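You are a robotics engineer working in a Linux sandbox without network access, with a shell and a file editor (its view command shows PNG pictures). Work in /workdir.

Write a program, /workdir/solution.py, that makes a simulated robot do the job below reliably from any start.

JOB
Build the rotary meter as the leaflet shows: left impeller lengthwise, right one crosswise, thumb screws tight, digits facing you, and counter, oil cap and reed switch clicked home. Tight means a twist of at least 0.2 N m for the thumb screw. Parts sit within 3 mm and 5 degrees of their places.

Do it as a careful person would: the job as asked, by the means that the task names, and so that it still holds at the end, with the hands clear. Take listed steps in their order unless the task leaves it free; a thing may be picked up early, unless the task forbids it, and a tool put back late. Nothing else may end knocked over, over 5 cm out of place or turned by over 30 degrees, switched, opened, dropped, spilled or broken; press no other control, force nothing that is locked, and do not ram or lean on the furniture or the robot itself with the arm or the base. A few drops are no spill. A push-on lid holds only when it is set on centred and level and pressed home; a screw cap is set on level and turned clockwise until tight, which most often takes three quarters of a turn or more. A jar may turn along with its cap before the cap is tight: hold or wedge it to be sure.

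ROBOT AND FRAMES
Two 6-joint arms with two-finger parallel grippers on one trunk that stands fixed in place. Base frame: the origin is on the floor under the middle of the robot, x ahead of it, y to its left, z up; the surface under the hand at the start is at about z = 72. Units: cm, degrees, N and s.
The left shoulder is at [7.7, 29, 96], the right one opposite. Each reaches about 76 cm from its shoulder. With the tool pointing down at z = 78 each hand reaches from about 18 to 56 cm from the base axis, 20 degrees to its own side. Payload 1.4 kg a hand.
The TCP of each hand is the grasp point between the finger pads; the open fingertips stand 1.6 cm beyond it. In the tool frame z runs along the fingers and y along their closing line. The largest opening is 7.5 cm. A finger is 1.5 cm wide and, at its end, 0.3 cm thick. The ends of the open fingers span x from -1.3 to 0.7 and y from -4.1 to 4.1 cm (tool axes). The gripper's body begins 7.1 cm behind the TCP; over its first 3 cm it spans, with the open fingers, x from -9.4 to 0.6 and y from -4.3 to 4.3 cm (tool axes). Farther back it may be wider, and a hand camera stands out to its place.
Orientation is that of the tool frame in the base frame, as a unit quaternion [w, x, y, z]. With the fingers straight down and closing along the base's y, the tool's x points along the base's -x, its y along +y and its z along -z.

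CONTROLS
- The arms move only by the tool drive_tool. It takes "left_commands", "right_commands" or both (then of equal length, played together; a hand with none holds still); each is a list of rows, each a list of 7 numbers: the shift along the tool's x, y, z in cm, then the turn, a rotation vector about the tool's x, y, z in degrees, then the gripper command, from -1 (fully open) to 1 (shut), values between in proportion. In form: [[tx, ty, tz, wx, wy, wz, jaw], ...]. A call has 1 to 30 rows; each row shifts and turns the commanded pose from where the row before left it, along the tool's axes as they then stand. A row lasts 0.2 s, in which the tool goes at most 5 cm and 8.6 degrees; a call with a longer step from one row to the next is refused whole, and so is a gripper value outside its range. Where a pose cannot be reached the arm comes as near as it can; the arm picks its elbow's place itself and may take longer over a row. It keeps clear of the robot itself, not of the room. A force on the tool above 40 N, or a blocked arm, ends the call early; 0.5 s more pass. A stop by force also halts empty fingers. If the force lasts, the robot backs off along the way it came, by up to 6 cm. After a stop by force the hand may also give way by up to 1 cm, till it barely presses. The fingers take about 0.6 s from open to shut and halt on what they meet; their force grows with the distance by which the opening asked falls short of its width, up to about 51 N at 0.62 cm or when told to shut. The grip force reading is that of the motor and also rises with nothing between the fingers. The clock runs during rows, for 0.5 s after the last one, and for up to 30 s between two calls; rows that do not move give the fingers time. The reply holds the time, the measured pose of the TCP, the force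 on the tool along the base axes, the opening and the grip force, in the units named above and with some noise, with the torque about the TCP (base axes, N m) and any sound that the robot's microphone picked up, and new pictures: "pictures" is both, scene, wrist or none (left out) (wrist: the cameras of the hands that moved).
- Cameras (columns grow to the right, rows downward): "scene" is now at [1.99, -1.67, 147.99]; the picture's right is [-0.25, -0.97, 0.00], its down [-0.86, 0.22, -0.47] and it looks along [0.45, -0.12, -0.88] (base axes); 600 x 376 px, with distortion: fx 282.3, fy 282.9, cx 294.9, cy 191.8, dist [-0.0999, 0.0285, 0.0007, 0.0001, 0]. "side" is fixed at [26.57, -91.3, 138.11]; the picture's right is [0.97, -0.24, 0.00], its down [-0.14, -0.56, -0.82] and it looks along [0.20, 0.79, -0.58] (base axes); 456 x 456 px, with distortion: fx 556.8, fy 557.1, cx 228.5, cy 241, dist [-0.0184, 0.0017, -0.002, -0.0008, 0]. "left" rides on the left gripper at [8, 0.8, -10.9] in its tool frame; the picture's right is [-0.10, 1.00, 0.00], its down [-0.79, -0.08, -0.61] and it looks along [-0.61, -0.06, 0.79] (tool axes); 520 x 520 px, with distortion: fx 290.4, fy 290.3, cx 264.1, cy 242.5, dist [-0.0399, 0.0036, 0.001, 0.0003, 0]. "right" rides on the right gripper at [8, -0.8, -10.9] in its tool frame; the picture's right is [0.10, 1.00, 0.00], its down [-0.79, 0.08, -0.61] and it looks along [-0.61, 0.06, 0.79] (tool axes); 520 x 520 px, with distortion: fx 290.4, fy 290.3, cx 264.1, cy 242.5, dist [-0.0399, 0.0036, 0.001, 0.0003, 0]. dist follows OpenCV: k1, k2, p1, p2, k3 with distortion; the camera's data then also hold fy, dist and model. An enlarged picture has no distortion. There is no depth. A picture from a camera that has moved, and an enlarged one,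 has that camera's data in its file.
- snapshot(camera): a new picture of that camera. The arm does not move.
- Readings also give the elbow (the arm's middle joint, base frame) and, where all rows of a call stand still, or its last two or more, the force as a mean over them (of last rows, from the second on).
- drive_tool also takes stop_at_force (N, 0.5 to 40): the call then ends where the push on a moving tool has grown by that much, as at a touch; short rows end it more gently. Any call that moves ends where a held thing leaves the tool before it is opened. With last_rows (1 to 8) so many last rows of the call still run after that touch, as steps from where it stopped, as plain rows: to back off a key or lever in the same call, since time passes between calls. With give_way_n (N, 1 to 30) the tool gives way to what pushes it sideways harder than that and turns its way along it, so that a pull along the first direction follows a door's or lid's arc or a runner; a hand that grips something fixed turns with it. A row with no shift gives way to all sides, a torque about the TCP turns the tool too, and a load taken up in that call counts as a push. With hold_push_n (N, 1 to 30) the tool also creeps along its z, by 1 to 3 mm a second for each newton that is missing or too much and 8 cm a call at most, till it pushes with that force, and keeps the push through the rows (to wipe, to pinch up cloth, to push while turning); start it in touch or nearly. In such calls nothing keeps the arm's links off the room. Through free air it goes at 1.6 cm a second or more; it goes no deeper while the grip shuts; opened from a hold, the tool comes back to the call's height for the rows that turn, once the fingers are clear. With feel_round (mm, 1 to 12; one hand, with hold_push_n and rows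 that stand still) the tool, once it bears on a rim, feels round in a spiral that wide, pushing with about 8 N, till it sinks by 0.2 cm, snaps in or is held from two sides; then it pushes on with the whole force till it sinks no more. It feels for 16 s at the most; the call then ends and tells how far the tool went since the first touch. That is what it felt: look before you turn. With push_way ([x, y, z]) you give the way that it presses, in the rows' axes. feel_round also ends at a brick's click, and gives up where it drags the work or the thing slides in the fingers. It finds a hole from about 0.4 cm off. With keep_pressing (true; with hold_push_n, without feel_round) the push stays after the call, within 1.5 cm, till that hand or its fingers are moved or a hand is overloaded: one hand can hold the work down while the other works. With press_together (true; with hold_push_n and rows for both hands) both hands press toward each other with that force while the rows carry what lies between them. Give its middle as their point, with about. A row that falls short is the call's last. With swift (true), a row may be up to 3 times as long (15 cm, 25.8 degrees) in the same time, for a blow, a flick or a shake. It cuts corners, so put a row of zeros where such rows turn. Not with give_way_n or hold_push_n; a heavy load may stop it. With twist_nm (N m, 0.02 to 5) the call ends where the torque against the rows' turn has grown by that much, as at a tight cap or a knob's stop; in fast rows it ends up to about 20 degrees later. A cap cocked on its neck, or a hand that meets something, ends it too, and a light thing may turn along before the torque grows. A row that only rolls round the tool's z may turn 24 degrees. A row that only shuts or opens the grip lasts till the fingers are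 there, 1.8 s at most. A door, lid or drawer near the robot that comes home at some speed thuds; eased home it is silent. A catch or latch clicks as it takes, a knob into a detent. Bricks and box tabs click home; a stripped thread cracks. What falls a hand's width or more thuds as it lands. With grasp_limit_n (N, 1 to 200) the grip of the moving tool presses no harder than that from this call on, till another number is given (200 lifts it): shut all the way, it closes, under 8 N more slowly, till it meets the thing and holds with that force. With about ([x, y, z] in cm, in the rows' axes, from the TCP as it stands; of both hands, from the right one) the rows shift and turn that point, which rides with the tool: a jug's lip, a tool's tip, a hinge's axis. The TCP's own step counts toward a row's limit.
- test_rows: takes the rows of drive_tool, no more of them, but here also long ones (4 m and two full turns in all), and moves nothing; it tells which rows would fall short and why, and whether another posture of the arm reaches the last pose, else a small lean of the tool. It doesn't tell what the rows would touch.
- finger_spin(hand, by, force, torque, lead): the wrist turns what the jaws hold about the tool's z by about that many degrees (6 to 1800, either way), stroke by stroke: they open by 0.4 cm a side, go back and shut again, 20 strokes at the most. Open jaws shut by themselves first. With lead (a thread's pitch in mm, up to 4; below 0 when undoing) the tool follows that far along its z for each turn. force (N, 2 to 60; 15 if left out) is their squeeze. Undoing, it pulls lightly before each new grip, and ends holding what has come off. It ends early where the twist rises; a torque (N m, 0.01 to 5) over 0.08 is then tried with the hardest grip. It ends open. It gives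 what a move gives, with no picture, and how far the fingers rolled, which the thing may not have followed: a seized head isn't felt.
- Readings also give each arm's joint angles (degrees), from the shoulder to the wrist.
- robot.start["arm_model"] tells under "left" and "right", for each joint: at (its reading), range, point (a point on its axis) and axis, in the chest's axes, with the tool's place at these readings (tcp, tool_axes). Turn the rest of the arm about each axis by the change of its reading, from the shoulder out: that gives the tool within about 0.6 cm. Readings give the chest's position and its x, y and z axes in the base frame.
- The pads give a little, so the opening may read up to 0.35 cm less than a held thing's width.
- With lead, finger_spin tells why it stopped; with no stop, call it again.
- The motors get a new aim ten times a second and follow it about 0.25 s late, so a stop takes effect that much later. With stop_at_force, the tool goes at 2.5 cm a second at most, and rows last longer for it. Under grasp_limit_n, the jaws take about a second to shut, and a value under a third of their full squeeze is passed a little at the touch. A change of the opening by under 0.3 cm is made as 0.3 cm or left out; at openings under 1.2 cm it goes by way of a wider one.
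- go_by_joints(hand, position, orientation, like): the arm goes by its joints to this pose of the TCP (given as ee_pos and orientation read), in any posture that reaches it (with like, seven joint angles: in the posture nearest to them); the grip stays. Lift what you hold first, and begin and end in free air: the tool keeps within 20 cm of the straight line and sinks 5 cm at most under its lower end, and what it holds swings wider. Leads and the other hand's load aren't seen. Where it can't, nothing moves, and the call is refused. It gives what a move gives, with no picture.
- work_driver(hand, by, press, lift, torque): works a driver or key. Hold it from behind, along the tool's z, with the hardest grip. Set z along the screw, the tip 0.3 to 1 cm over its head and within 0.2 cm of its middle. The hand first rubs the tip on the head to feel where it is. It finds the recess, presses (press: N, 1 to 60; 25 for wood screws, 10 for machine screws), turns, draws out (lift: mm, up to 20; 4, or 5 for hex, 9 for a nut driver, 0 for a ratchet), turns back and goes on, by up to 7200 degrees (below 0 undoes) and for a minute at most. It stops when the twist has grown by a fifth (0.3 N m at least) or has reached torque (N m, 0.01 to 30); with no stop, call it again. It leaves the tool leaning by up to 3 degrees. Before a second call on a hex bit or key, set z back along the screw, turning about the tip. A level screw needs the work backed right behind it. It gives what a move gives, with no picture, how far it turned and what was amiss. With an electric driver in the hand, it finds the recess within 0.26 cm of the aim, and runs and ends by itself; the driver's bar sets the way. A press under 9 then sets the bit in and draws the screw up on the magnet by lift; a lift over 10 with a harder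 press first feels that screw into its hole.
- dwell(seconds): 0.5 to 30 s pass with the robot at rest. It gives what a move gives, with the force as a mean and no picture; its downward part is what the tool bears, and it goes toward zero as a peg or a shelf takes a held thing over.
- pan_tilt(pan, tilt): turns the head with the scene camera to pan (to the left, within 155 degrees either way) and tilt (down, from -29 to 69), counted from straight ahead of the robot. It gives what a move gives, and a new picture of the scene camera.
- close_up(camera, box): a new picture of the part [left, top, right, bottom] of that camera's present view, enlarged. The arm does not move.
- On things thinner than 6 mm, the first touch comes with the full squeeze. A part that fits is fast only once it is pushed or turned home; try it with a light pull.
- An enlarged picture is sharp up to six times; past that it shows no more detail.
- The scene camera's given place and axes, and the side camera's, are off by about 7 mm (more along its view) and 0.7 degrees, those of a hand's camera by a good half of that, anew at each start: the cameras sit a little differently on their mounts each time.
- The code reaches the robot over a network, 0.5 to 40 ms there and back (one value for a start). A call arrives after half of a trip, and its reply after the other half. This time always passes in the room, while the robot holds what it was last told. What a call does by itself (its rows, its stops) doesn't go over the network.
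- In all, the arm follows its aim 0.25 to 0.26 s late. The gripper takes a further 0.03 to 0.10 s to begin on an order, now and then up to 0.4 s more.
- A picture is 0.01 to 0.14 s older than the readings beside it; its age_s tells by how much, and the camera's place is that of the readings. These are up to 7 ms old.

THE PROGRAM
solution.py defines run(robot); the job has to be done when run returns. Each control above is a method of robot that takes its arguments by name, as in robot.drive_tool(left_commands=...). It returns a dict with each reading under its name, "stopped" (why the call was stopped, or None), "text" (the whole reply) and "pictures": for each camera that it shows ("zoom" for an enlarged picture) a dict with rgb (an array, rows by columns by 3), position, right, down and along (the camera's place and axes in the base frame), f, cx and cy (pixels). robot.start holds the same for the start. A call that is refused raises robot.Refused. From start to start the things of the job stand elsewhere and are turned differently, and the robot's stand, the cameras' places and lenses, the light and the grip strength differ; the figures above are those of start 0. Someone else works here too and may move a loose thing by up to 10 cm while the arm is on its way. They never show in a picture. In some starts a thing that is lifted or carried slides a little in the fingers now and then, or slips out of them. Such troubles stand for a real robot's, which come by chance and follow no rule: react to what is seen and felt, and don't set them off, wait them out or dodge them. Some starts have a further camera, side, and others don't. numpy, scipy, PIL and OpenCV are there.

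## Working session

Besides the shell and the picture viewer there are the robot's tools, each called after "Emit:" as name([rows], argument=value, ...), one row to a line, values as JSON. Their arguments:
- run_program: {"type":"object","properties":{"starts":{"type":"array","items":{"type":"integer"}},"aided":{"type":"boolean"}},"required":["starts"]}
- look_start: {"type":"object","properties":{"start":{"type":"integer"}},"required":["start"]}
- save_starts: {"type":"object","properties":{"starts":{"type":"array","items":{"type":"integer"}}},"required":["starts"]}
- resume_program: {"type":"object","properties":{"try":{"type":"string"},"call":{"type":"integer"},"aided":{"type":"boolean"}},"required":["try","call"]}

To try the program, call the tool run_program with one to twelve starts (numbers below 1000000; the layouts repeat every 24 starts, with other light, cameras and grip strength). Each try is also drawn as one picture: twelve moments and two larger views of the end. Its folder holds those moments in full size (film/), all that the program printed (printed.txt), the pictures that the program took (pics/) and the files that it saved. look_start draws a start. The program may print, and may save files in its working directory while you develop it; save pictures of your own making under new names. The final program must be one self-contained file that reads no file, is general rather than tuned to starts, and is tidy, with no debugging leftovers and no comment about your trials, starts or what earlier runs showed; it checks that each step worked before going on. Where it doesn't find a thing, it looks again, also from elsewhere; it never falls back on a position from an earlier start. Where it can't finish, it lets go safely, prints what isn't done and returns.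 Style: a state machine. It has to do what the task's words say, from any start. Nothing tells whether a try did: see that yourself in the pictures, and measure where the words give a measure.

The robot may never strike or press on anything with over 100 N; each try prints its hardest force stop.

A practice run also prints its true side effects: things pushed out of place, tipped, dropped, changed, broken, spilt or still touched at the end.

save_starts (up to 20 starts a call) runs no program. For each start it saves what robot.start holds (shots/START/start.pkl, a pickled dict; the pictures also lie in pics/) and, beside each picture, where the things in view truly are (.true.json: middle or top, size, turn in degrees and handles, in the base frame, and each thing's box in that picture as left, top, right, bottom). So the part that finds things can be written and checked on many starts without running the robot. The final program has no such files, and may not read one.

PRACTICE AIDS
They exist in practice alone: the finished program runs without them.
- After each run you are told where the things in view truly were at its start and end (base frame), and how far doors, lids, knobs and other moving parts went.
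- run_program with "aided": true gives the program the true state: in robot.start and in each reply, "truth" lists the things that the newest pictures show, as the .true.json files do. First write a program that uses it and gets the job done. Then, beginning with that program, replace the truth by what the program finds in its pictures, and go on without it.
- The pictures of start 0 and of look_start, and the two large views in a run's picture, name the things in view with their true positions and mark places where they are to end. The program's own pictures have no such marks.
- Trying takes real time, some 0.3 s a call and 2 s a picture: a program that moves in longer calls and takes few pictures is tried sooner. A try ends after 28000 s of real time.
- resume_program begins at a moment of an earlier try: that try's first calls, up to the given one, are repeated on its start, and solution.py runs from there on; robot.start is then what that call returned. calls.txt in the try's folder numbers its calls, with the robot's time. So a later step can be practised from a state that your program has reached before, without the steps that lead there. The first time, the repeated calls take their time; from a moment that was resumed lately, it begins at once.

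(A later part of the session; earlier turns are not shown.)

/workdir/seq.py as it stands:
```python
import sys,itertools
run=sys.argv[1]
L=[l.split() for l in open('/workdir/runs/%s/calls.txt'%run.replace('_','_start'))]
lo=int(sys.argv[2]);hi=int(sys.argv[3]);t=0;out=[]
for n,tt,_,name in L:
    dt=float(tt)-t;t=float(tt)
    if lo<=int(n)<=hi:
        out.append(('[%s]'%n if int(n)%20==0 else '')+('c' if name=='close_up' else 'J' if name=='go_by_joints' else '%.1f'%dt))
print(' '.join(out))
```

View /tmp/m.png

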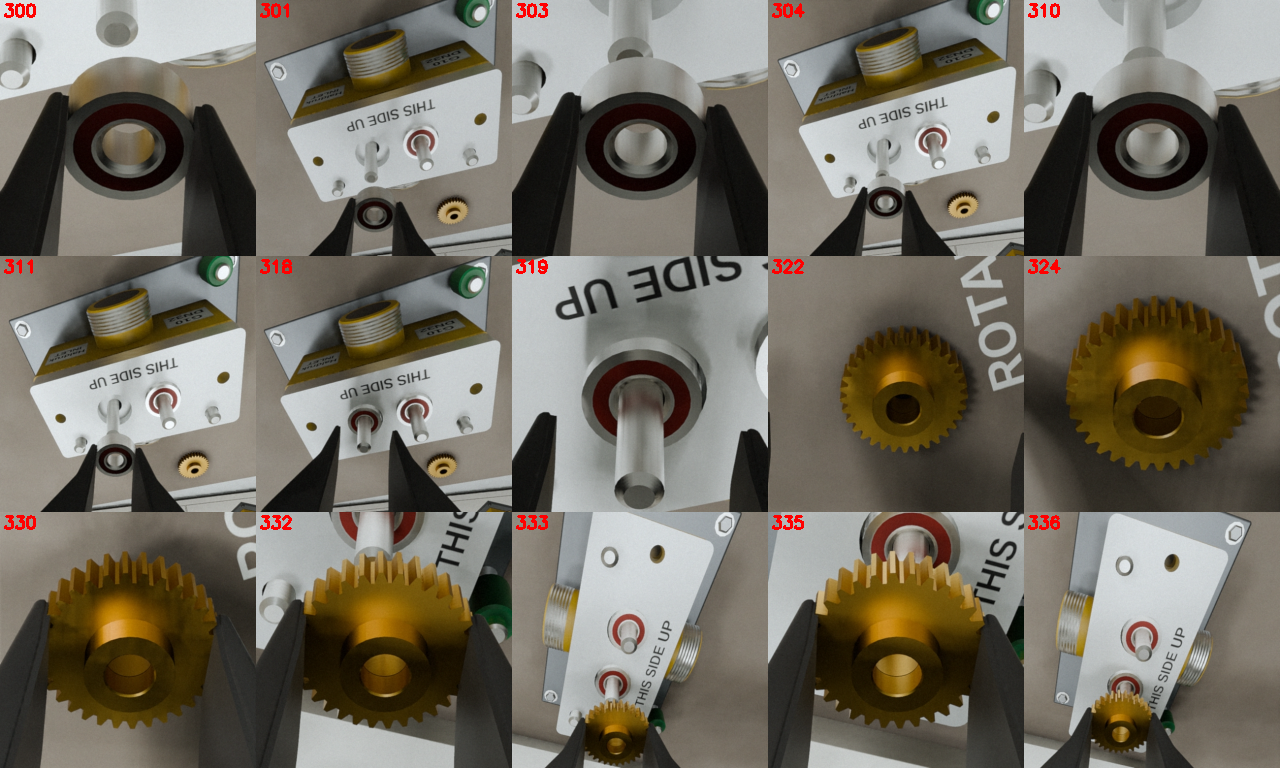

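```bash
cd /workdir && for r in 166 159 161 158; do echo "== $r"; python3 seq.py 036_$r 1 900; done; cat src/g_arm.py
```

```text
== 166
J 4.3 J 3.9 c 6.0 c c c c c c c c c c 36.6 0.9 c [20]c 6.4 c c 6.4 5.5 c c 4.1 c c J 2.8 c 3.4 c 1.5 c 1.8 1.5 [40]1.9 2.4 c 6.0 c c 2.2 c c 2.0 2.5 c c 1.5 1.3 1.4 1.9 5.3 2.0 1.7 [60]c c 1.5 1.3 1.3 2.0 1.1 1.5 2.8 c c 5.5 J 6.6 1.5 c 2.3 3.0 c 1.6 [80]1.3 1.4 c 1.6 c 1.8 1.7 2.4 c 5.8 c c 2.2 1.9 c c 1.5 c c 2.0 [100]2.2 c c 2.0 5.4 2.1 1.5 c c 1.4 1.3 1.9 5.4 1.9 1.2 1.5 2.7 c c 8.1 [120]0.8 J 6.6 0.9 c 2.1 c 2.5 c 1.5 c 1.7 1.7 2.4 c 4.3 c c 2.0 c [140]c 2.0 1.6 1.1 1.5 2.6 c c J 3.6 c 2.3 1.8 c 2.5 c 1.7 1.7 2.3 c [160]5.5 c c 2.3 c c 2.2 1.7 1.2 1.6 2.3 c c c c J 3.2 c 2.4 c [180]2.7 c 2.0 1.5 1.6 1.7 2.3 c 6.2 c 4.5 1.2 1.5 3.0 c J 6.6 3.5 c 2.7 [200]c 2.8 1.5 c 2.0 1.9 3.7 c 6.9 2.1 c c 2.1 c c 1.4 c c 2.0 1.8 [220]c c 2.0 5.3 2.2 1.9 1.4 1.5 2.2 c c J 3.3 c 3.0 c 1.8 1.7 3.0 c [240]4.6 c c 1.9 c c 1.5 c c 2.0 2.8 1.1 1.6 1.9 c c 1.8 c 1.7 1.3 [260]c 2.0 1.7 5.4 1.3 1.7 2.0 c c J 3.9 c 2.7 2.4 c 1.7 1.3 c 1.9 1.7 [280]2.3 c 5.0 c c 2.1 c c 1.4 c c 2.1 2.5 1.1 1.6 2.1 c c J 3.6 [300]c 4.1 c 2.4 1.7 2.9 c 7.7 1.7 c c 1.9 c c 1.4 1.4 c c 2.0 2.4 [320]1.1 1.5 2.2 c c J 6.3 c 3.4 1.5 c 2.2 1.8 2.5 c 5.5 c c 2.1 c [340]c 1.5 1.3 1.4 1.3 1.4 c c 2.0 2.5 1.2 1.6 2.3 c c J 3.6 c 3.0 c [360]1.6 1.3 c 1.8 1.7 2.5 c 4.6 c c 2.1 c c 1.5 1.3 1.4 c c 2.1 1.5 [380]1.1 1.6 2.1 c c J 3.7 c 2.5 c 3.4 c 1.7 1.8 2.7 c 7.0 0.7 c c [400]2.1 c c 2.1 2.0 c c 1.5 1.3 2.2 1.5 c c 1.4 1.5 3.0 c c J 4.7 [420]c 3.1 c 1.5 1.4 1.3 c 1.7 1.7 2.3 c 3.9 c c 2.1 c c 1.4 c c [440]2.0 4.2 1.1 1.5 2.4 c c J 3.2 c 2.3 2.6 1.5 c 1.5 c 1.7 1.5 1.7 2.6 [460]c 5.4 c c 2.1 c c 2.0 4.6 1.1 1.5 2.8 c c J 3.8 c 2.3 c 2.6 [480]c 1.8 5.9 5.4 5.9 5.4 5.9 5.4 5.9 5.4 6.3 5.4 6.3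 5.6 6.6 5.4 5.9 5.4 6.3 5.3 [500]6.4 5.4 6.5 5.4 6.3 5.3 6.2 5.3 6.4 5.3 6.8 5.4 6.7 5.3 7.0 5.3 6.2 5.3 8.0 1.5 [520]3.4 5.9 1.5 2.6 c c J 6.3 c 2.2 c 1.6 c 2.6 c 1.7 6.2 5.4 5.7 5.8 [540]6.5 5.6 5.7 5.6 5.7 5.5 5.8 5.5 5.8 5.7 5.8 5.5 6.0 5.5 5.8 5.5 6.0 5.5 5.8 5.5 [560]5.8 5.5 5.8 5.5 5.7 5.6 6.4 5.5 6.2 5.5 5.7 5.4 4.7 1.5 J 2.4 J 2.6 c 2.4 [580]c 2.6 c 1.8 1.5 8.2 1.5 3.3 5.6 1.5 3.4 5.5 1.6 2.3 c c J 4.0 c 4.0 [600]c 1.6 c 1.9 1.7 3.0 c 5.6 c c 2.0 c c 1.4 c c 1.4 c c 2.0 [620]c c 2.0 2.0 1.9 2.1 1.6 2.5 c c J 6.7 3.6 c 3.6 c 1.5 1.4 1.3 c [640]1.7 1.7 3.4 c 4.7 c c 2.0 c c 1.5 1.3 1.4 1.3 1.4 c c 1.4 c c [660]2.1 1.9 1.5 1.6 2.1 c c J 6.6 2.9 c 2.3 c 1.6 c 1.5 c 1.6 2.5 c [680]1.8 1.7 2.6 c 7.1 1.4 c c 2.1 c c 2.1 5.3 2.0 1.9 1.9 1.6 2.3 c c [700]6.8 1.3
== 159
J 3.3 J 3.8 c 6.1 c c c c c c c c c c 36.5 0.7 c [20]c 4.7 c c 6.0 5.5 c c 5.1 c c 7.7 0.8 J 5.3 c 3.8 c 1.6 c [40]1.8 1.5 1.7 2.5 c 5.1 c c 2.0 c c 2.0 2.3 c c 1.4 1.4 1.3 1.9 1.1 [60]1.6 2.7 c c J 3.1 c 3.8 c 1.8 1.7 2.5 c 5.2 c c 2.0 c c 1.4 [80]1.3 1.3 1.4 1.3 c c 1.4 c c 1.8 2.1 c c 1.4 1.3 2.0 5.3 1.9 1.1 1.6 [100]2.5 c c J 3.7 c 2.4 c 2.8 c 1.7 1.7 2.9 c 4.5 c c 1.8 c c [120]1.4 1.3 1.3 1.3 1.3 c c 2.0 1.6 1.9 1.5 1.5 2.4 c c 6.9 J 6.6 1.3 c [140]2.1 c 2.5 c 1.7 1.7 2.3 c 5.0 c c 2.0 c c 1.4 1.3 1.3 1.4 1.3 c [160]c 2.0 1.7 1.2 1.5 2.5 c c c c J 4.1 c 2.3 c 2.7 1.5 c 1.7 1.6 [180]1.8 2.3 c 5.7 c 3.7 1.1 1.5 2.6 c 5.6 J 6.5 1.2 c 2.4 c 2.5 c 1.5 [200]1.5 1.3 1.3 c 1.7 1.5 1.7 2.6 c 4.3 c c 2.0 c c 1.4 c c 2.0 1.7 [220]c c 2.0 2.3 2.0 1.3 1.5 2.2 c c 14.0 1.1 J 6.4 c 3.0 c 1.7 c 1.7 [240]1.7 2.8 c 4.7 c c 2.1 c c 1.4 c c 2.1 2.7 1.1 1.6 1.9 c c J [260]5.3 c 2.9 c 1.7 1.8 2.3 c 3.9 c c 2.1 c c 1.4 1.4 1.3 1.3 c c [280]2.1 2.9 1.1 1.5 2.0 c c 2.2 c 1.9 1.9 5.3 1.3 1.8 1.9 c c J 6.6 c [300]3.4 c 3.1 c 2.1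 1.8 2.9 c 4.7 c c 1.9 c c 1.5 c c 2.1 2.5 1.9 [320]1.3 1.6 2.1 c c J 3.3 c 3.8 c 1.9 1.3 1.3 c 2.1 1.9 2.5 c 4.8 c [340]c 2.2 c c 1.5 1.3 1.3 c c 2.3 2.5 1.9 1.4 1.5 2.3 c c J 4.3 c [360]3.4 c 1.5 c 1.9 3.2 c 5.4 c c 1.9 c c 1.5 1.3 c c 2.1 1.5 1.9 [380]1.3 1.6 2.1 c c J 6.2 c 2.3 c 3.1 c 1.8 1.8 2.5 c 5.5 c 3.7 1.1 [400]1.5 3.8 c 4.9 J 6.5 1.1 c 1.9 1.9 c 3.0 c 1.8 1.8 2.5 c 4.5 c c [420]1.9 c c 2.1 1.7 c c 1.5 2.0 1.5 c c 1.2 1.6 2.7 c c 5.9 c 14.9 [440]c J 3.4 c 2.6 c 2.9 c 1.8 1.7 2.7 c 6.5 c 2.9 1.1 1.7 2.3 c 15.9 [460]1.1 J 6.6 c 2.3 c 2.8 c 1.6 1.3 c 2.0 1.5 1.7 2.5 c 6.4 c c 2.0 [480]c c 1.4 1.3 c c 1.4 1.4 c c 2.0 4.5 1.1 1.6 2.5 c c 18.0 J 6.3 [500]c 2.5 2.1 c 3.4 c 1.8 2.0 2.7 c 7.0 2.7 c 2.1 3.0 1.1 1.5 2.9 c J [520]6.3 c 5.0 c 1.8 1.7 3.9 c 6.9 0.9 c c 2.3 1.7 c c 1.4 1.3 c c [540]1.4 c c 2.0 4.3 1.1 1.5 2.3 c c J 4.0 c 2.1 c 2.5 c 1.8 5.7 5.3 [560]5.9 5.4 6.1 5.5 6.4 5.5 6.1 5.4 5.7 5.3 6.2 5.5 6.5 5.5 5.8 5.5 6.1 5.5 7.0 5.5 [580]6.9 5.6 6.5 5.5 6.2 5.5 6.9 5.5 6.6 5.5 6.5 5.6 6.9 5.4 6.8 1.5 J 2.2 J 5.2 [600]c 2.1 c 2.6 c 1.8 6.0 1.6 J 2.1 6.5 J 6.5 1.5 c 2.2 c 2.4 c 1.4 [620]c 1.7 8.1 1.6 3.3 5.1 1.5 3.4 5.5 1.5 3.3 5.1 1.6 3.3 5.5 1.5 3.4 3.6 1.6 J [640]2.5 5.4 1.5 3.3 5.3 1.6 2.1 c c J 5.1 c 2.4 c 1.5 1.3 c 2.5 c 1.6 [660]c 1.9 6.4 5.5 6.1 5.6 5.7 5.3 5.8 5.3 5.7 5.4 5.7 5.5 5.7 5.4 5.7 5.3 6.0 5.3 [680]5.7 5.4 5.8 5.3 5.8 5.3 5.9 5.4 5.9 5.5 5.8 5.3 5.7 5.4 5.7 5.3 5.9 5.4 8.5 1.5 [700]3.4 5.3 1.5 2.5 c c J 4.9 c 3.3 c 1.7 c 1.7 1.7 3.2 c 4.9 c c [720]2.0 c c 1.4 1.3 1.3 1.3 c c 2.0 c c 2.0 1.9 1.9 1.9 1.6 2.1 c c [740]J 5.7 c 3.6 c 1.7 1.7 3.2 c 4.3 c c 2.1 c c 1.5 1.3 c c 2.0 [760]2.0 1.5 1.5 2.4 c c 7.8 1.7 5.5 c J 3.5 c 2.4 c 2.7 c 1.5 1.3 1.3 [780]c 1.7 1.7 2.9 c 6.9 2.3 c c 1.9 c c 1.8 1.9 1.9 2.7 1.6 2.3 c c [800]6.0
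== 161
J 3.3 J 3.7 c 6.0 c c c c c c c c c c c c c [20]36.5 1.6 c c 5.0 c c 6.7 1.3 4.7 c c 4.3 c c 6.6 5.3 c 10.1 J [40]5.8 c 2.2 3.1 c 1.5 c 1.9 1.7 2.5 c 4.3 c c 2.2 c c 1.4 1.3 c [60]c 2.0 2.6 c c 2.0 1.1 1.6 2.7 c c J 6.6 1.9 c 7.3 2.9 5.4 c c [80]c c 33.4 J 6.6 2.4 c 2.4 2.0 1.5 c 2.8 c 1.8 1.5 1.8 1.7 2.4 c 6.9 [100]1.3 c c 2.5 c c 1.4 c c 2.3 2.5 c c 1.4 1.9 2.0 1.3 1.5 2.6 c [120]c J 5.9 c 2.2 c 2.7 c 1.7 1.5 1.7 2.6 c 4.2 c c 2.1 c c 1.5 [140]c c 2.0 1.5 1.2 1.5 2.3 c c J 3.8 c 2.1 1.7 c 2.6 c 1.5 c 1.9 [160]2.5 c 5.3 c c 2.0 c c 1.5 1.3 c c 1.4 1.3 1.4 c c 2.0 1.7 1.1 [180]1.6 2.3 c c c c J 3.3 c 2.3 c 2.3 c 1.6 1.4 1.3 1.3 1.4 c 1.8 [200]1.5 1.5 1.8 2.5 c 4.0 c c 2.0 c c 1.3 1.4 c c 2.0 1.7 c c 1.4 [220]2.2 2.5 1.1 1.6 2.1 c c J 3.3 c 2.5 c 2.6 c 1.6 1.3 1.4 1.3 c 1.8 [240]1.8 2.9 c 4.5 c c 2.0 c c 2.1 2.9 1.2 1.5 2.0 c c J 5.8 c 2.3 [260]c 2.2 c 1.9 2.1 2.4 c 4.2 c c 2.0 c c 1.4 1.4 1.3 1.3 1.4 c c [280]2.0 3.0 1.1 1.5 2.1 c c J 5.3 c 4.6 c 2.2 1.6 1.7 3.1 c 4.9 c c [300]2.1 c c 2.1 2.6 1.1 1.5 2.2 c c J 3.5 c 3.8 1.5 c 2.0 1.4 1.3 c [320]2.4 2.4 c 4.8 c c 2.1 c c 2.1 2.7 1.1 1.6 2.1 c c J 3.1 c 3.4 [340]c 1.8 1.7 3.4 c 4.8 c c 2.1 c c 2.1 1.5 1.2 1.5 2.1 c c J 4.7 [360]c 2.5 c 3.3 c 2.0 1.5 1.8 2.7 c 7.0 1.7 c c 2.1 c c 2.0 2.0 c [380]c 1.5 2.1 1.5 c c 1.5 1.5 3.0 c c J 4.3 c 3.1 c 1.5 1.3 c 1.8 [400]1.5 1.5 1.7 2.6 c 3.9 c c 2.4 c c 2.0 4.1 1.1 1.6 2.3 c c J 3.2 [420]c 2.9 c 1.6 1.3 1.3 1.5 1.4 c 1.5 1.4 c 1.7 1.7 2.3 c 5.3 c c 2.3 [440]c c 2.0 4.3 1.2 1.5 2.4 c c J 3.6 c 2.2 c 2.6 c 1.6 c 2.0 5.7 [460]6.0 5.9 5.8 5.9 5.8 6.1 5.3 6.0 5.7 7.0 5.3 6.2 5.7 6.6 5.7 6.2 5.9 5.8 5.7 5.6 [480]5.8 5.9 5.8 6.1 5.8 6.3 1.4 1.5 J 2.0 J 6.6 1.7 c 2.2 c 2.6 c 1.9 5.6 [500]5.7 6.2 5.7 6.0 5.7 6.0 5.7 7.2 1.5 3.3 5.4 1.5 3.3 5.0 1.5 2.3 c c J 4.5 [520]c 2.2 c 2.6 c 1.8 5.8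 5.5 5.7 5.6 5.7 5.6 6.5 6.0 5.5 5.6 5.5 5.5 7.4 5.9 [540]5.6 5.3 5.8 5.4 5.7 5.6 6.7 6.2 5.9 5.3 5.8 5.5 6.2 5.3 5.7 5.5 5.7 5.6 5.7 5.5 [560]5.7 5.6 8.7 1.5 3.4 5.5 1.5 2.6 c c J 3.7 c 3.9 c 2.0 1.6 1.5 1.7 3.0 [580]c 6.0 c c 2.1 c c 1.4 1.3 1.4 1.3 c c 2.0 c c 2.0 2.0 1.9 2.1 [600]1.6 2.5 c c J 3.8 c 3.4 c 1.8 1.7 3.1 c 4.4 c c 2.1 c c 1.4 [620]c c 2.0 2.0 1.3 1.5 2.2 c c J 6.5 0.9 c 2.4 1.9 c 1.5 c 1.5 c [640]2.9 c 1.6 c 1.5 1.3 c 1.5 1.3 1.3 1.6 1.5 1.7 3.0 c 7.0 0.9 c c 2.1 [660]c c 1.4 1.4 c c 2.3 1.9 2.0 1.9 1.5 2.6 c c 6.8 1.5
== 158
J 3.4 J 3.8 c 6.0 c c c c c c c c c c c c c [20]36.5 1.1 c c 5.9 c c 6.7 3.9 5.0 c c 4.3 c c 5.5 6.6 0.9 c J [40]2.7 c 4.0 c 1.5 c 1.8 1.5 1.7 2.8 c 5.3 c c 2.1 c c 1.4 1.4 1.3 [60]c c 2.0 2.3 c c 1.4 1.3 1.3 2.0 5.3 2.5 1.5 c c 1.4 1.9 1.1 1.5 2.6 [80]c c 12.1 0.9 J 6.6 1.5 c 2.8 c 1.6 c 3.0 c 1.7 1.5 1.6 1.5 1.5 1.7 [100]2.5 c 6.4 c 4.0 1.1 1.6 2.7 c 12.4 0.7 J 5.1 c 2.5 c 3.2 c 1.6 1.6 [120]1.5 1.5 1.7 3.0 c 6.8 2.3 c c 2.2 c c 1.4 1.3 1.5 1.4 1.3 c c 1.4 [140]1.3 1.3 1.3 c c 2.2 2.3 c c 1.4 1.3 2.2 1.1 1.5 2.7 c c 8.2 1.1 J [160]6.6 c 2.1 c 2.3 c 1.6 1.6 1.5 1.7 2.5 c 4.9 c c 2.0 c c 2.0 1.5 [180]1.1 1.5 2.3 c c J 3.7 c 2.2 1.5 c 2.4 c 1.6 1.8 2.3 c 5.3 c c [200]2.2 c c 1.3 1.4 1.3 1.3 1.3 c c 2.2 1.9 1.1 1.5 2.4 c c c c J [220]3.5 c 2.3 c 2.6 c 1.5 1.3 c 1.7 1.5 1.9 2.5 c 4.7 c c 1.8 c c [240]1.4 1.3 1.4 1.3 1.3 c c 1.9 1.8 c c 1.4 1.4 1.3 2.1 2.3 1.1 1.6 2.1 c [260]c J 3.9 c 3.0 c 1.8 1.7 2.7 c 4.6 c c 2.0 c c 1.4 c c 2.0 [280]3.0 1.1 1.5 1.9 c c 2.1 c 1.7 c 1.9 1.9 5.3 1.3 1.7 2.0 c c J 3.5 [300]c 2.9 c 1.6 c 1.8 1.6 1.5 1.7 2.3 c 3.8 c c 2.1 c c 2.3 3.1 1.1 [320]1.5 2.4 c c 2.1 c 1.5 1.3 c 1.9 2.1 5.4 1.3 1.5 2.1 c c J 3.6 c [340]4.2 c 2.0 c 2.1 1.7 3.2 c 4.8 c c 2.1 c c 1.4 1.4 1.3 1.3 c c [360]1.4 c c 2.0 2.7 1.2 1.5 2.1 c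 c J 4.7 c 3.8 c 2.1 c 2.5 1.5 1.5 [380]1.9 2.5 c 5.4 c c 2.1 c c 1.5 1.3 c c 2.0 2.7 1.1 1.6 2.1 c c [400]J 3.8 c 3.2 c 1.5 c 1.8 1.7 2.7 c 5.5 c c 2.2 c c 1.4 c c [420]2.1 1.5 1.1 1.5 2.1 c c J 3.7 c 2.6 c 3.3 c 1.8 1.6 1.7 2.7 c 4.4 [440]c c 1.9 c c 1.5 c c 2.3 1.8 c c 1.4 1.3 1.3 2.2 c c 2.0 1.3 [460]1.5 3.0 c c 6.2 6.6 2.3 c 24.1 1.9 J 6.6 0.9 c 2.7 2.8 c 1.5 1.3 c [480]1.7 1.5 1.8 2.3 c 4.3 c c 2.0 c c 2.0 4.1 1.1 1.6 2.5 c c J 3.1 [500]c 2.3 c 3.0 c 1.6 1.3 1.3 c 1.8 1.6 1.7 2.5 c 5.3 c 3.3 1.1 1.5 2.5 [520]c 7.0 J 5.2 c 2.6 c 3.2 c 1.6 c 1.8 1.7 2.9 c c 6.9 c c 1.8 [540]c c 1.4 c c 1.8 3.6 5.3 1.1 1.5 2.1 c c 7.1 1.3 J 6.7 2.3 c 2.1 [560]c 2.5 c 1.6 c 1.7 1.5 1.6 1.5 5.7 5.5 5.7 5.6 5.5 5.5 5.7 5.6 5.5 5.5 6.1 [580]5.6 5.5 5.5 5.7 5.6 6.5 5.5 5.7 5.6 5.9 5.5 6.1 5.5 6.8 5.5 7.1 5.5 6.2 5.5 6.7 [600]5.5 6.0 5.5 7.3 5.6 8.9 1.5 3.3 6.5 1.6 2.5 c c J 6.3 c 2.2 c 2.5 c [620]1.6 1.3 c 1.7 6.0 5.3 6.1 5.3 6.6 1.3 1.5 J 2.7 J 5.7 c 2.2 c 2.5 c [640]1.8 5.8 5.5 5.7 5.7 5.8 5.5 6.1 5.5 5.8 5.5 5.7 5.5 6.4 5.5 5.5 5.5 6.0 5.3 6.1 [660]5.6 5.9 5.3 5.7 5.4 5.9 5.5 6.3 5.6 5.9 5.3 7.8 1.5 3.3 5.1 1.5 2.7 c c J [680]6.4 c 4.2 c 1.5 1.4 c 1.9 1.5 1.9 3.3 c 6.8 1.1 c c 2.0 c c 2.2 [700]c c 2.0 1.9 1.9 2.0 1.5 2.5 c c J 6.0 c 3.6 c 1.5 c 1.7 1.7 3.4 [720]c 4.5 c c 2.1 c c 2.0 1.9 1.4 1.5 2.1 c c J 3.4 c 4.0 c 1.4 [740]1.4 1.3 1.3 1.3 c 1.9 1.9 3.4 c 5.0 c c 2.0 c c 2.0 5.4 1.9 1.9 1.7 [760]1.5 2.5 c c 4.9
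# ---------------------------------------------------------------------------
# Driving an arm whose soft joints trail their aims by a band of friction
# ---------------------------------------------------------------------------

class Mishap(Exception):
    """A step did not work as it should."""


class Stopped(Mishap):
    """A move ended early."""


def eased(count):
    """Shares of a way, from just after 0 to 1, with a soft start and end."""
    return (1 - np.cos(np.linspace(0, np.pi, int(count) + 2)[1:])) / 2


def between(start, end, shares):
    gap = gap_between(start, end)
    return np.array([pose(start[:3, 3] + share * gap[:3], nudge(share * gap)[:3, :3] @ start[:3, :3])
                     for share in shares])


class Arm:
    """q holds the joints as the motors read them; joints and pose are where they are believed to be.

    Each joint is off by an unknown angle. The tool's place is read nearly right in the usual posture, so the
    whole linkage is taken to be off by what makes up for those angles there.
    """

    HALF_BAND = np.array([0.5, 1.97, 0.85, 1.11, 1.25, 0.88]) * DEG
    SAG = np.array([0.0, -0.36, -0.15, -0.18, 0.0, 0.0]) * DEG
    LEARNING = np.array([0.3, 0.25, 0.2, 0.6, 0.6, 0.6])
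    USUAL_POSTURE = np.array([0, 33, 104, 43, 0, 0]) * DEG
    OFFSETS = np.diag((np.array([0.6, 0.7, 0.8, 3, 2.7, 2.7]) * DEG) ** 2)
    USUAL_REACH, BAND_PER_REACH, FLEX = 46.6, 0.016, 0.07
    BACKLASH = np.array([0.06, 0, 0, 0, 0.06, 0.05]) * DEG
    STIFFNESS = np.array([8000, 8000, 8000, 1000, 1000, 1000])       # N cm per radian
    MOST_STRAIN = 9.5 * DEG
    PLAY = np.diag((np.array([0.1, 0.12, 0.15, 0.2, 0.15, 0.2]) * DEG) ** 2)
    ROW_SHIFT, ROW_TURN, MOST_ROWS = 4.9, 8.4 * DEG, 30

    def __init__(self, robot, side, belief):
        self.robot, self.side, self.belief = robot, side, belief
        self.linkage, self.nominal = Linkage(robot.start, side), Linkage(robot.start, side)
        self.reply = robot.start
        self.q = self.aim = self.resting = self._read_joints()
        self.parking = np.array([-70 * self.linkage.mirror, -18, 110, 70, 0, 0]) * DEG
        self.forward = np.zeros(6, int)     # the way that each joint went last
        self.learned = np.zeros((2, 6))     # what each joint lags beyond the usual, backward and forward
        self.jaw = self.last_jaw = -1.0
        self.held = None
        self.adrift = True                  # the commanded pose may differ from the aim
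        self.heard_click = False
        self.offsets, self.play, self.stand = np.zeros(6), np.zeros(6), self.nominal.base
        self.offset_slot = belief.add(self.OFFSETS, self.offsets.__iadd__)
        self.stand_slot = belief.add(doubt(0.12, 0), self._move_base)
        self.play_slot = belief.add(self.PLAY, self.play.__iadd__)
        mount = inverse(self.linkage.tool(self.q)) @ stated_camera(robot.start["pictures"][side])
        self.camera = Camera(robot, side, belief, mount, doubt((0.35, 0.35, 0.45), 0.4), self)
        self.fingers = Thing(belief, Kind("fingers", fingers_shape(WIDEST)))
        self.fingers.put(np.eye(4), doubt(0.01, 0.05), self)

    def _move_base(self, change):
        self.stand = self.stand + change[:3]
        read, true = self.nominal.tool([self.USUAL_POSTURE, self.USUAL_POSTURE + self.offsets])[:, :3, 3]
        self.linkage.base = self.stand + read - true

    def reading(self, name):
        return self.reply[f"{self.side}_{name}"]

    def _read_joints(self):
        """The joint readings, refined by the finer reading of the tool's position."""
        q = self.nominal.from_reading(self.reading("joint angles"))
        rows = self.nominal.jacobian(q)[:3]
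        miss = self.reading("ee_pos") - self.nominal.tool(q)[:3, 3]
        return q + rows.T @ np.linalg.solve(rows @ rows.T + 400 * np.eye(3), miss)

    @property
    def width(self):
        return self.reading("width")

    @property
    def joints(self):
        slack = self.FLEX * (self.aim - self.q - self.SAG) + self.BACKLASH * (2 * self.forward - 1)
        return self.q + self.offsets + self.play - slack

    @property
    def pose(self):
        return self.linkage.tool(self.joints)

    def jacobian(self):
        rows = np.zeros((6, len(self.belief.covariance)))
        rows[:, self.offset_slot] = rows[:, self.play_slot] = self.linkage.jacobian(
            self.joints, inverse(self.pose)[:3, 3])
        rows[:3, self.offset_slot] -= self.nominal.jacobian(self.USUAL_POSTURE + self.offsets)[:3]
        rows[:3, self.stand_slot] = np.eye(3, 6)
        return rows

    def margin(self, tools):
        """How far the joints can turn, from some tool poses, till they end or the hand meets the robot."""
        q, hand = self.linkage.joints(tools), Hand(WIDEST, self.linkage.mirror)
        read = self.nominal.tool(q - self.offsets)
        deck = length(np.maximum(apply(read, np.vstack([hand.tips, hand.corners]))[..., ::2] - DECK_EDGE, 0))
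        room = np.minimum(deck.min(1) - 2, length(apply(read, hand.camera[:3, 3]) - self.nominal.base) - 10)
        return np.min([self.linkage.margin(q), self.linkage.margin(q - self.offsets) + 2 * DEG, room / 10], 0)

    def _half_band(self, q):
        reach = length(self.linkage.frames(q)[4][:2, 3] - self.linkage.base[:2])
        return self.HALF_BAND * [1, 1 + self.BAND_PER_REACH * (reach - self.USUAL_REACH), 1, 1, 1, 1]

    def _strain(self, q, point, forces):
        """By how much the aims must lead the joints for a point of the tool to exert a force."""
        return forces @ self.linkage.jacobian(q, point)[..., :3, :] / self.STIFFNESS

    def strength(self, q, point):
        """How hard a point of the tool can push down before the arm counts as blocked."""
        return self.MOST_STRAIN / abs(self._strain(q, point, UP)).max(-1)

    def _sag(self, q):
        return self.SAG + self._strain(q, PINCH, UP * (self.held.kind.weight if self.held else 0))

    def note(self, reply):
        self.reply, before = reply, self.q
        self.q = self._read_joints()
        kept = np.exp(-np.sqrt(max(abs(self.q - before).max() - 0.1 * DEG, 0) / (40 * DEG)))
        self.belief.reset(self.play_slot, self.PLAY, kept)
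        self.play *= kept
        self.learned *= np.sqrt(kept)
        self.fingers.shape = fingers_shape(self.width)
        self.heard_click |= bool(re.search("heard:.*(snap|click)", reply["text"]))

    def send(self, aims, strained=False, jaw_delay=0, **options):
        """Commands a row of joint aims. The joints that it leaves strained will rest where they get to."""
        aims = np.clip(aims, self.linkage.LOW - self.linkage.BEYOND, self.linkage.HIGH + self.linkage.BEYOND)
        places = [self.linkage.tool(self.aim)]
        for goal in self.linkage.tool(aims):
            gap = gap_between(places[-1], goal)
            parts = 1 + int(max(length(gap[:3]) / self.ROW_SHIFT, length(gap[3:]) / self.ROW_TURN))
            places.extend(between(places[-1], goal, np.arange(1, parts + 1) / parts))
        steps = [step_of(inverse(a) @ b) for a, b in zip(places, places[1:])]
        jaws, self.last_jaw = [self.last_jaw] * jaw_delay + [self.jaw] * len(steps), self.jaw
        rows = [np.r_[step[:3], step[3:] / DEG, jaw].tolist() for step, jaw in zip(steps, jaws)]
        for first in range(0, len(rows), self.MOST_ROWS):
            commands = {f"{self.side}_commands": rows[first:first + self.MOST_ROWS]}
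            self.note(self.robot.drive_tool(**commands, **options))
            if self.reply["stopped"] or "out of reach" in self.reply["text"]:
                self.aim, self.resting, self.adrift = self.q, self.q, True
                raise Stopped(f"the {self.side} arm was stopped: {self.reply['stopped'] or 'out of reach'}")
        self.aim, self.resting = aims[-1], np.where(strained, self.q, self.resting)

    def anchor(self):
        """Makes sure of the commanded pose; where that is refused, a little farther out and up."""
        for away in (0, 2, 5):
            tool = shift(away, 0, away) @ self.nominal.tool(self.q + self._sag(self.q))
            aim = np.clip(self.nominal.joints(tool), self.nominal.LOW, self.nominal.HIGH)
            tool = self.nominal.tool(aim)
            quaternion = np.roll(Rotation.from_matrix(tool[:3, :3]).as_quat(), 1).tolist()
            with contextlib.suppress(self.robot.Refused):
                self.note(self.robot.go_by_joints(hand=self.side, position=tool[:3, 3].tolist(), orientation=quaternion,
                                                  like=list(self.reading("joint angles"))))
                self.aim, self.resting, self.adrift = aim, aim - self._sag(aim), False
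                return

    def follow(self, path, rest=2, free=True, **options):
        """Takes the joints along a path, each led by its lag.

        In free air the lags are then learned anew and taken off, so that no joint creeps on.
        """
        if self.adrift:
            self.anchor()
        start, reached, aim, aims = self.q, self.joints, self.aim, []
        joints, asked = np.arange(6), np.zeros(6, bool)
        for goal in path:
            moves = abs(goal - reached) > 0.06 * DEG
            self.forward = np.where(moves, goal > reached, self.forward)
            way, sag = 2 * self.forward - 1, self._sag(goal)
            lag = sag + way * self._half_band(goal) + self.learned[self.forward, joints]
            aim = np.where(moves, goal - self.offsets - self.play + lag + way * self.BACKLASH, aim)
            reached, asked = np.where(moves, goal, reached), asked | moves
            aims.append(aim)
        meant = self.resting = np.where(asked, aim - lag, self.resting)
        self.send(aims + [aim] * rest + [meant + sag] * free, asked & (not free), **options)
        if free and rest:
            gains = self.LEARNING * asked * np.where(abs(meant - start) < 8 * DEG, 1, 0.3)
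            self.learned[self.forward, joints] += gains * np.clip(meant - self.q, -0.6 * DEG, 0.6 * DEG)
            self.learned = np.clip(self.learned, -0.7 * DEG, 0.7 * DEG)

    def ease(self, *goals, pace=0.9, **options):
        """Makes a short move through some joint positions, at so many degrees a row."""
        stops = [self.joints, *goals]
        self.follow([a + share * (b - a) for a, b in zip(stops, stops[1:])
                     for share in eased(1 + abs(b - a).max() / (pace * DEG))], **options)

    def press(self, force, point, shake=0.0):
        """Pushes down with a point of the tool, with so many newtons; shake pushes sideways, round and back."""
        angles = abs(np.linspace(-2 * np.pi, 2 * np.pi, 17))
        shares = np.r_[0.2, 0.4, 0.6, 0.8, np.ones(len(angles) * bool(shake) + 3)]
        forces = -force * np.outer(shares, UP)
        if shake:
            forces[4:-3, :2] = shake * np.c_[np.cos(angles), np.sin(angles)]
        strain, band = self._strain(self.joints, point, forces), self._half_band(self.q)
        self.send(self.q + self._sag(self.q) + strain + band * np.tanh(strain / (0.5 * band)), strained=True)

    def relax(self):
        slack = self.resting + self._sag(self.q)
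        self.send(np.linspace(self.aim, slack, 3 + int(abs(slack - self.aim).max() / (1.5 * DEG)))[1:])

    def open_to(self, width):
        """Sets the opening that the next rows will ask for."""
        self.jaw = float(1 - 2 * np.clip(width / WIDEST, 0, 1))

    def work_fingers(self, width, **options):
        self.open_to(width)
        self.send([self.resting + self._sag(self.q)] * 5, **options)


class Descent:
    """Short moves of a point of the tool along the plumb line over its goal.

    Swing and elbow break loose with a jerk. They are set once, and the rest is left to the shoulder and
    the wrist. goal is a function that gives the tool's pose at the goal, as it is believed at the time.
    For empty fingers of which one overhangs the other, the line leans with them.
    """

    def __init__(self, arm, goal, point, roll=False):
        self.arm, self.goal, self.point = arm, goal, point
        self.fine = [1, 3, 4, 5] if roll else [1, 3, 4]
        across = goal()[:3, 1] * (not arm.held)
        self.way = (UP - across[2] * across) / (1 - across[2] ** 2)

    def _miss(self, q, height=0.0):
        return gap_between(self.arm.linkage.tool(q) @ pose(self.point),
                           pose(height * self.way) @ self.goal() @ pose(self.point))

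    def _solve(self, q, height, used):
        q = np.array(q)
        weights = np.r_[1, 1, 1, np.multiply((1, 1, 2), 5 in used)]
        for _ in range(4):
            rows = weights[:, None] * self.arm.linkage.jacobian(q, self.point)[:, used]
            q[used] += np.linalg.lstsq(rows, weights * self._miss(q, height), rcond=None)[0]
        return q

    @property
    def height(self):
        return -self._miss(self.arm.joints)[2]

    def ideal(self, height, level=0.0):
        """Joints at a height, with swing and elbow as they should be at a level."""
        return self._solve(self.arm.linkage.joints(pose(level * self.way) @ self.goal()), height, self.fine)

    def plumb(self, height):
        """Joints at a height, with swing and elbow as they are."""
        return self._solve(self.arm.joints, height, self.fine)

    def dipped(self, height):
        """Joints at a height that is reached by the shoulder alone."""
        return self._solve(self.arm.joints, height, [1])

    def square(self, height, level, degrees):
        """Sets swing and elbow, at a height, so that the tool will be turned right at a level."""
        for _ in range(3):
            miss = self._miss(self.plumb(level))[3:] / DEG
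            if length(miss[:2]) < degrees and abs(miss[2]) < 4 * degrees:
                break
            self.arm.ease(self.ideal(height, level))

    def line_up(self, level, above, look, tolerance, *via):
        """Goes so far above a level that the shoulder alone will take the point down onto the line there."""
        start = self._solve(self.plumb(level), level + above, [1])
        self.arm.ease(*via, start)
        if not 0.2 * above < self.height - level < above + 0.5:
            self.arm.ease(start)
        for count in range(3):
            look()
            if not self.trim(level, tolerance * (1 + 0.3 * count), 5 - count):
                break

    def trim(self, level, tolerance, tries):
        """Corrects the lining up by the wrist. Tells whether that was needed."""
        for count in range(tries):
            wanted, now = self.plumb(level), self.arm.joints
            if length(self._miss(self.dipped(level), level)[:3]) < tolerance and abs(wanted[5] - now[5]) < 0.6 * DEG:
                return count > 0
            wanted[1] = now[1]
            self.arm.follow([wanted])
        return True
```

```bash
cd /workdir; cmp solution.py runs/036_start167/solution.py && echo same-as-run; wc -l solution.py; grep -n -i -E "print\(|open\(|imwrite|pickle|truth|debug|todo|trial|earlier|\bstarts?\b.*[0-9]{2,}|time\.sleep|^import|^from" solution.py; sed -n 1,30p solution.py; python3 -m pyflakes solution.py 2>&1 | head
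```

```text
same-as-run
2624 solution.py
7:import collections
8:import contextlib
9:import enum
10:import functools
11:import itertools
12:import re
13:from dataclasses import dataclass
15:import cv2
16:import numpy as np
17:from scipy.linalg import block_diag
18:from scipy.ndimage import maximum_filter1d
19:from scipy.spatial import ConvexHull, KDTree
20:from scipy.spatial.transform import Rotation
170:def arc(radius, x=0.0, y=0.0, start=0.0, end=360.0, count=36):
171:    angles = np.linspace(start, end, count, endpoint=abs(end - start) < 360) * DEG
555:    thread: float = 0.0     # so far it is screwed down to here, from where an earlier step has set it
865:            trial = frame @ nudge(mix @ ways)
866:            outline = picture.outline(trial, points[::every], directions[::every])
867:            guesses += [(score, trial, move) for move, score in zip(*picture.best_shifts(*outline, reach, grain, 4))]
869:        return [(trial @ nudge(gain @ move), np.clip(bending, 1.5 * grain, 3 * grain))
870:                for _, trial, move in sorted(guesses, key=lambda guess: -guess[0])[:4 + 2 * (len(grid) > 1)]]
2385:        tools = shift(z=height) @ self.seat @ turn("z", -np.linspace(start, end, 20)[1:]) @ self.plan.grasp
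2458:            print("Not done:", ", ".join(place.name for place in self.steps))
2461:        print(f"Setback: {reason}")
2580:                    print(f"Setback: the {part.built.name} has turned")
"""Builds the rotary meter in the order of its leaflet.

Parts are found and followed by fitting the edges of their shapes to pictures. Each fit also tells how the soft
arms and their cameras differ from their readings. The state machine, Job, stands at the end of this file.
"""

import collections
import contextlib
import enum
import functools
import itertools
import re
from dataclasses import dataclass

import cv2
import numpy as np
from scipy.linalg import block_diag
from scipy.ndimage import maximum_filter1d
from scipy.spatial import ConvexHull, KDTree
from scipy.spatial.transform import Rotation

DEG = np.pi / 180
UP = np.array([0.0, 0.0, 1.0])


# ---------------------------------------------------------------------------
# Poses: 4 x 4 matrices, lengths in cm, angles in radians
# ---------------------------------------------------------------------------

def pose(position=(0, 0, 0), rotation=None):
python3.13: No module named pyflakes
```

```bash
cd /workdir && cat > ends.py <<'EOF'
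import glob,numpy as np,cv2
tiles=[]
for s in range(156,168):
    fs=sorted(glob.glob('/workdir/runs/036_start%d/pics/*zoom.png'%s),key=lambda f:int(f.split('/')[-1].split('_')[0]))
    im=cv2.imread(fs[-2]);S=320;k=S/max(im.shape[:2]);im=cv2.resize(im,None,fx=k,fy=k,interpolation=cv2.INTER_AREA)
    t=np.zeros((S,S,3),np.uint8);t[:im.shape[0],:im.shape[1]]=im[:S,:S];cv2.putText(t,str(s),(3,18),0,.6,(0,0,255),2);tiles.append(t)
cv2.imwrite('/workdir/ends036.png',np.vstack([np.hstack(tiles[i:i+4]) for i in range(0,12,4)]))
EOF
./py ends.py
```

```text
(no output)
```

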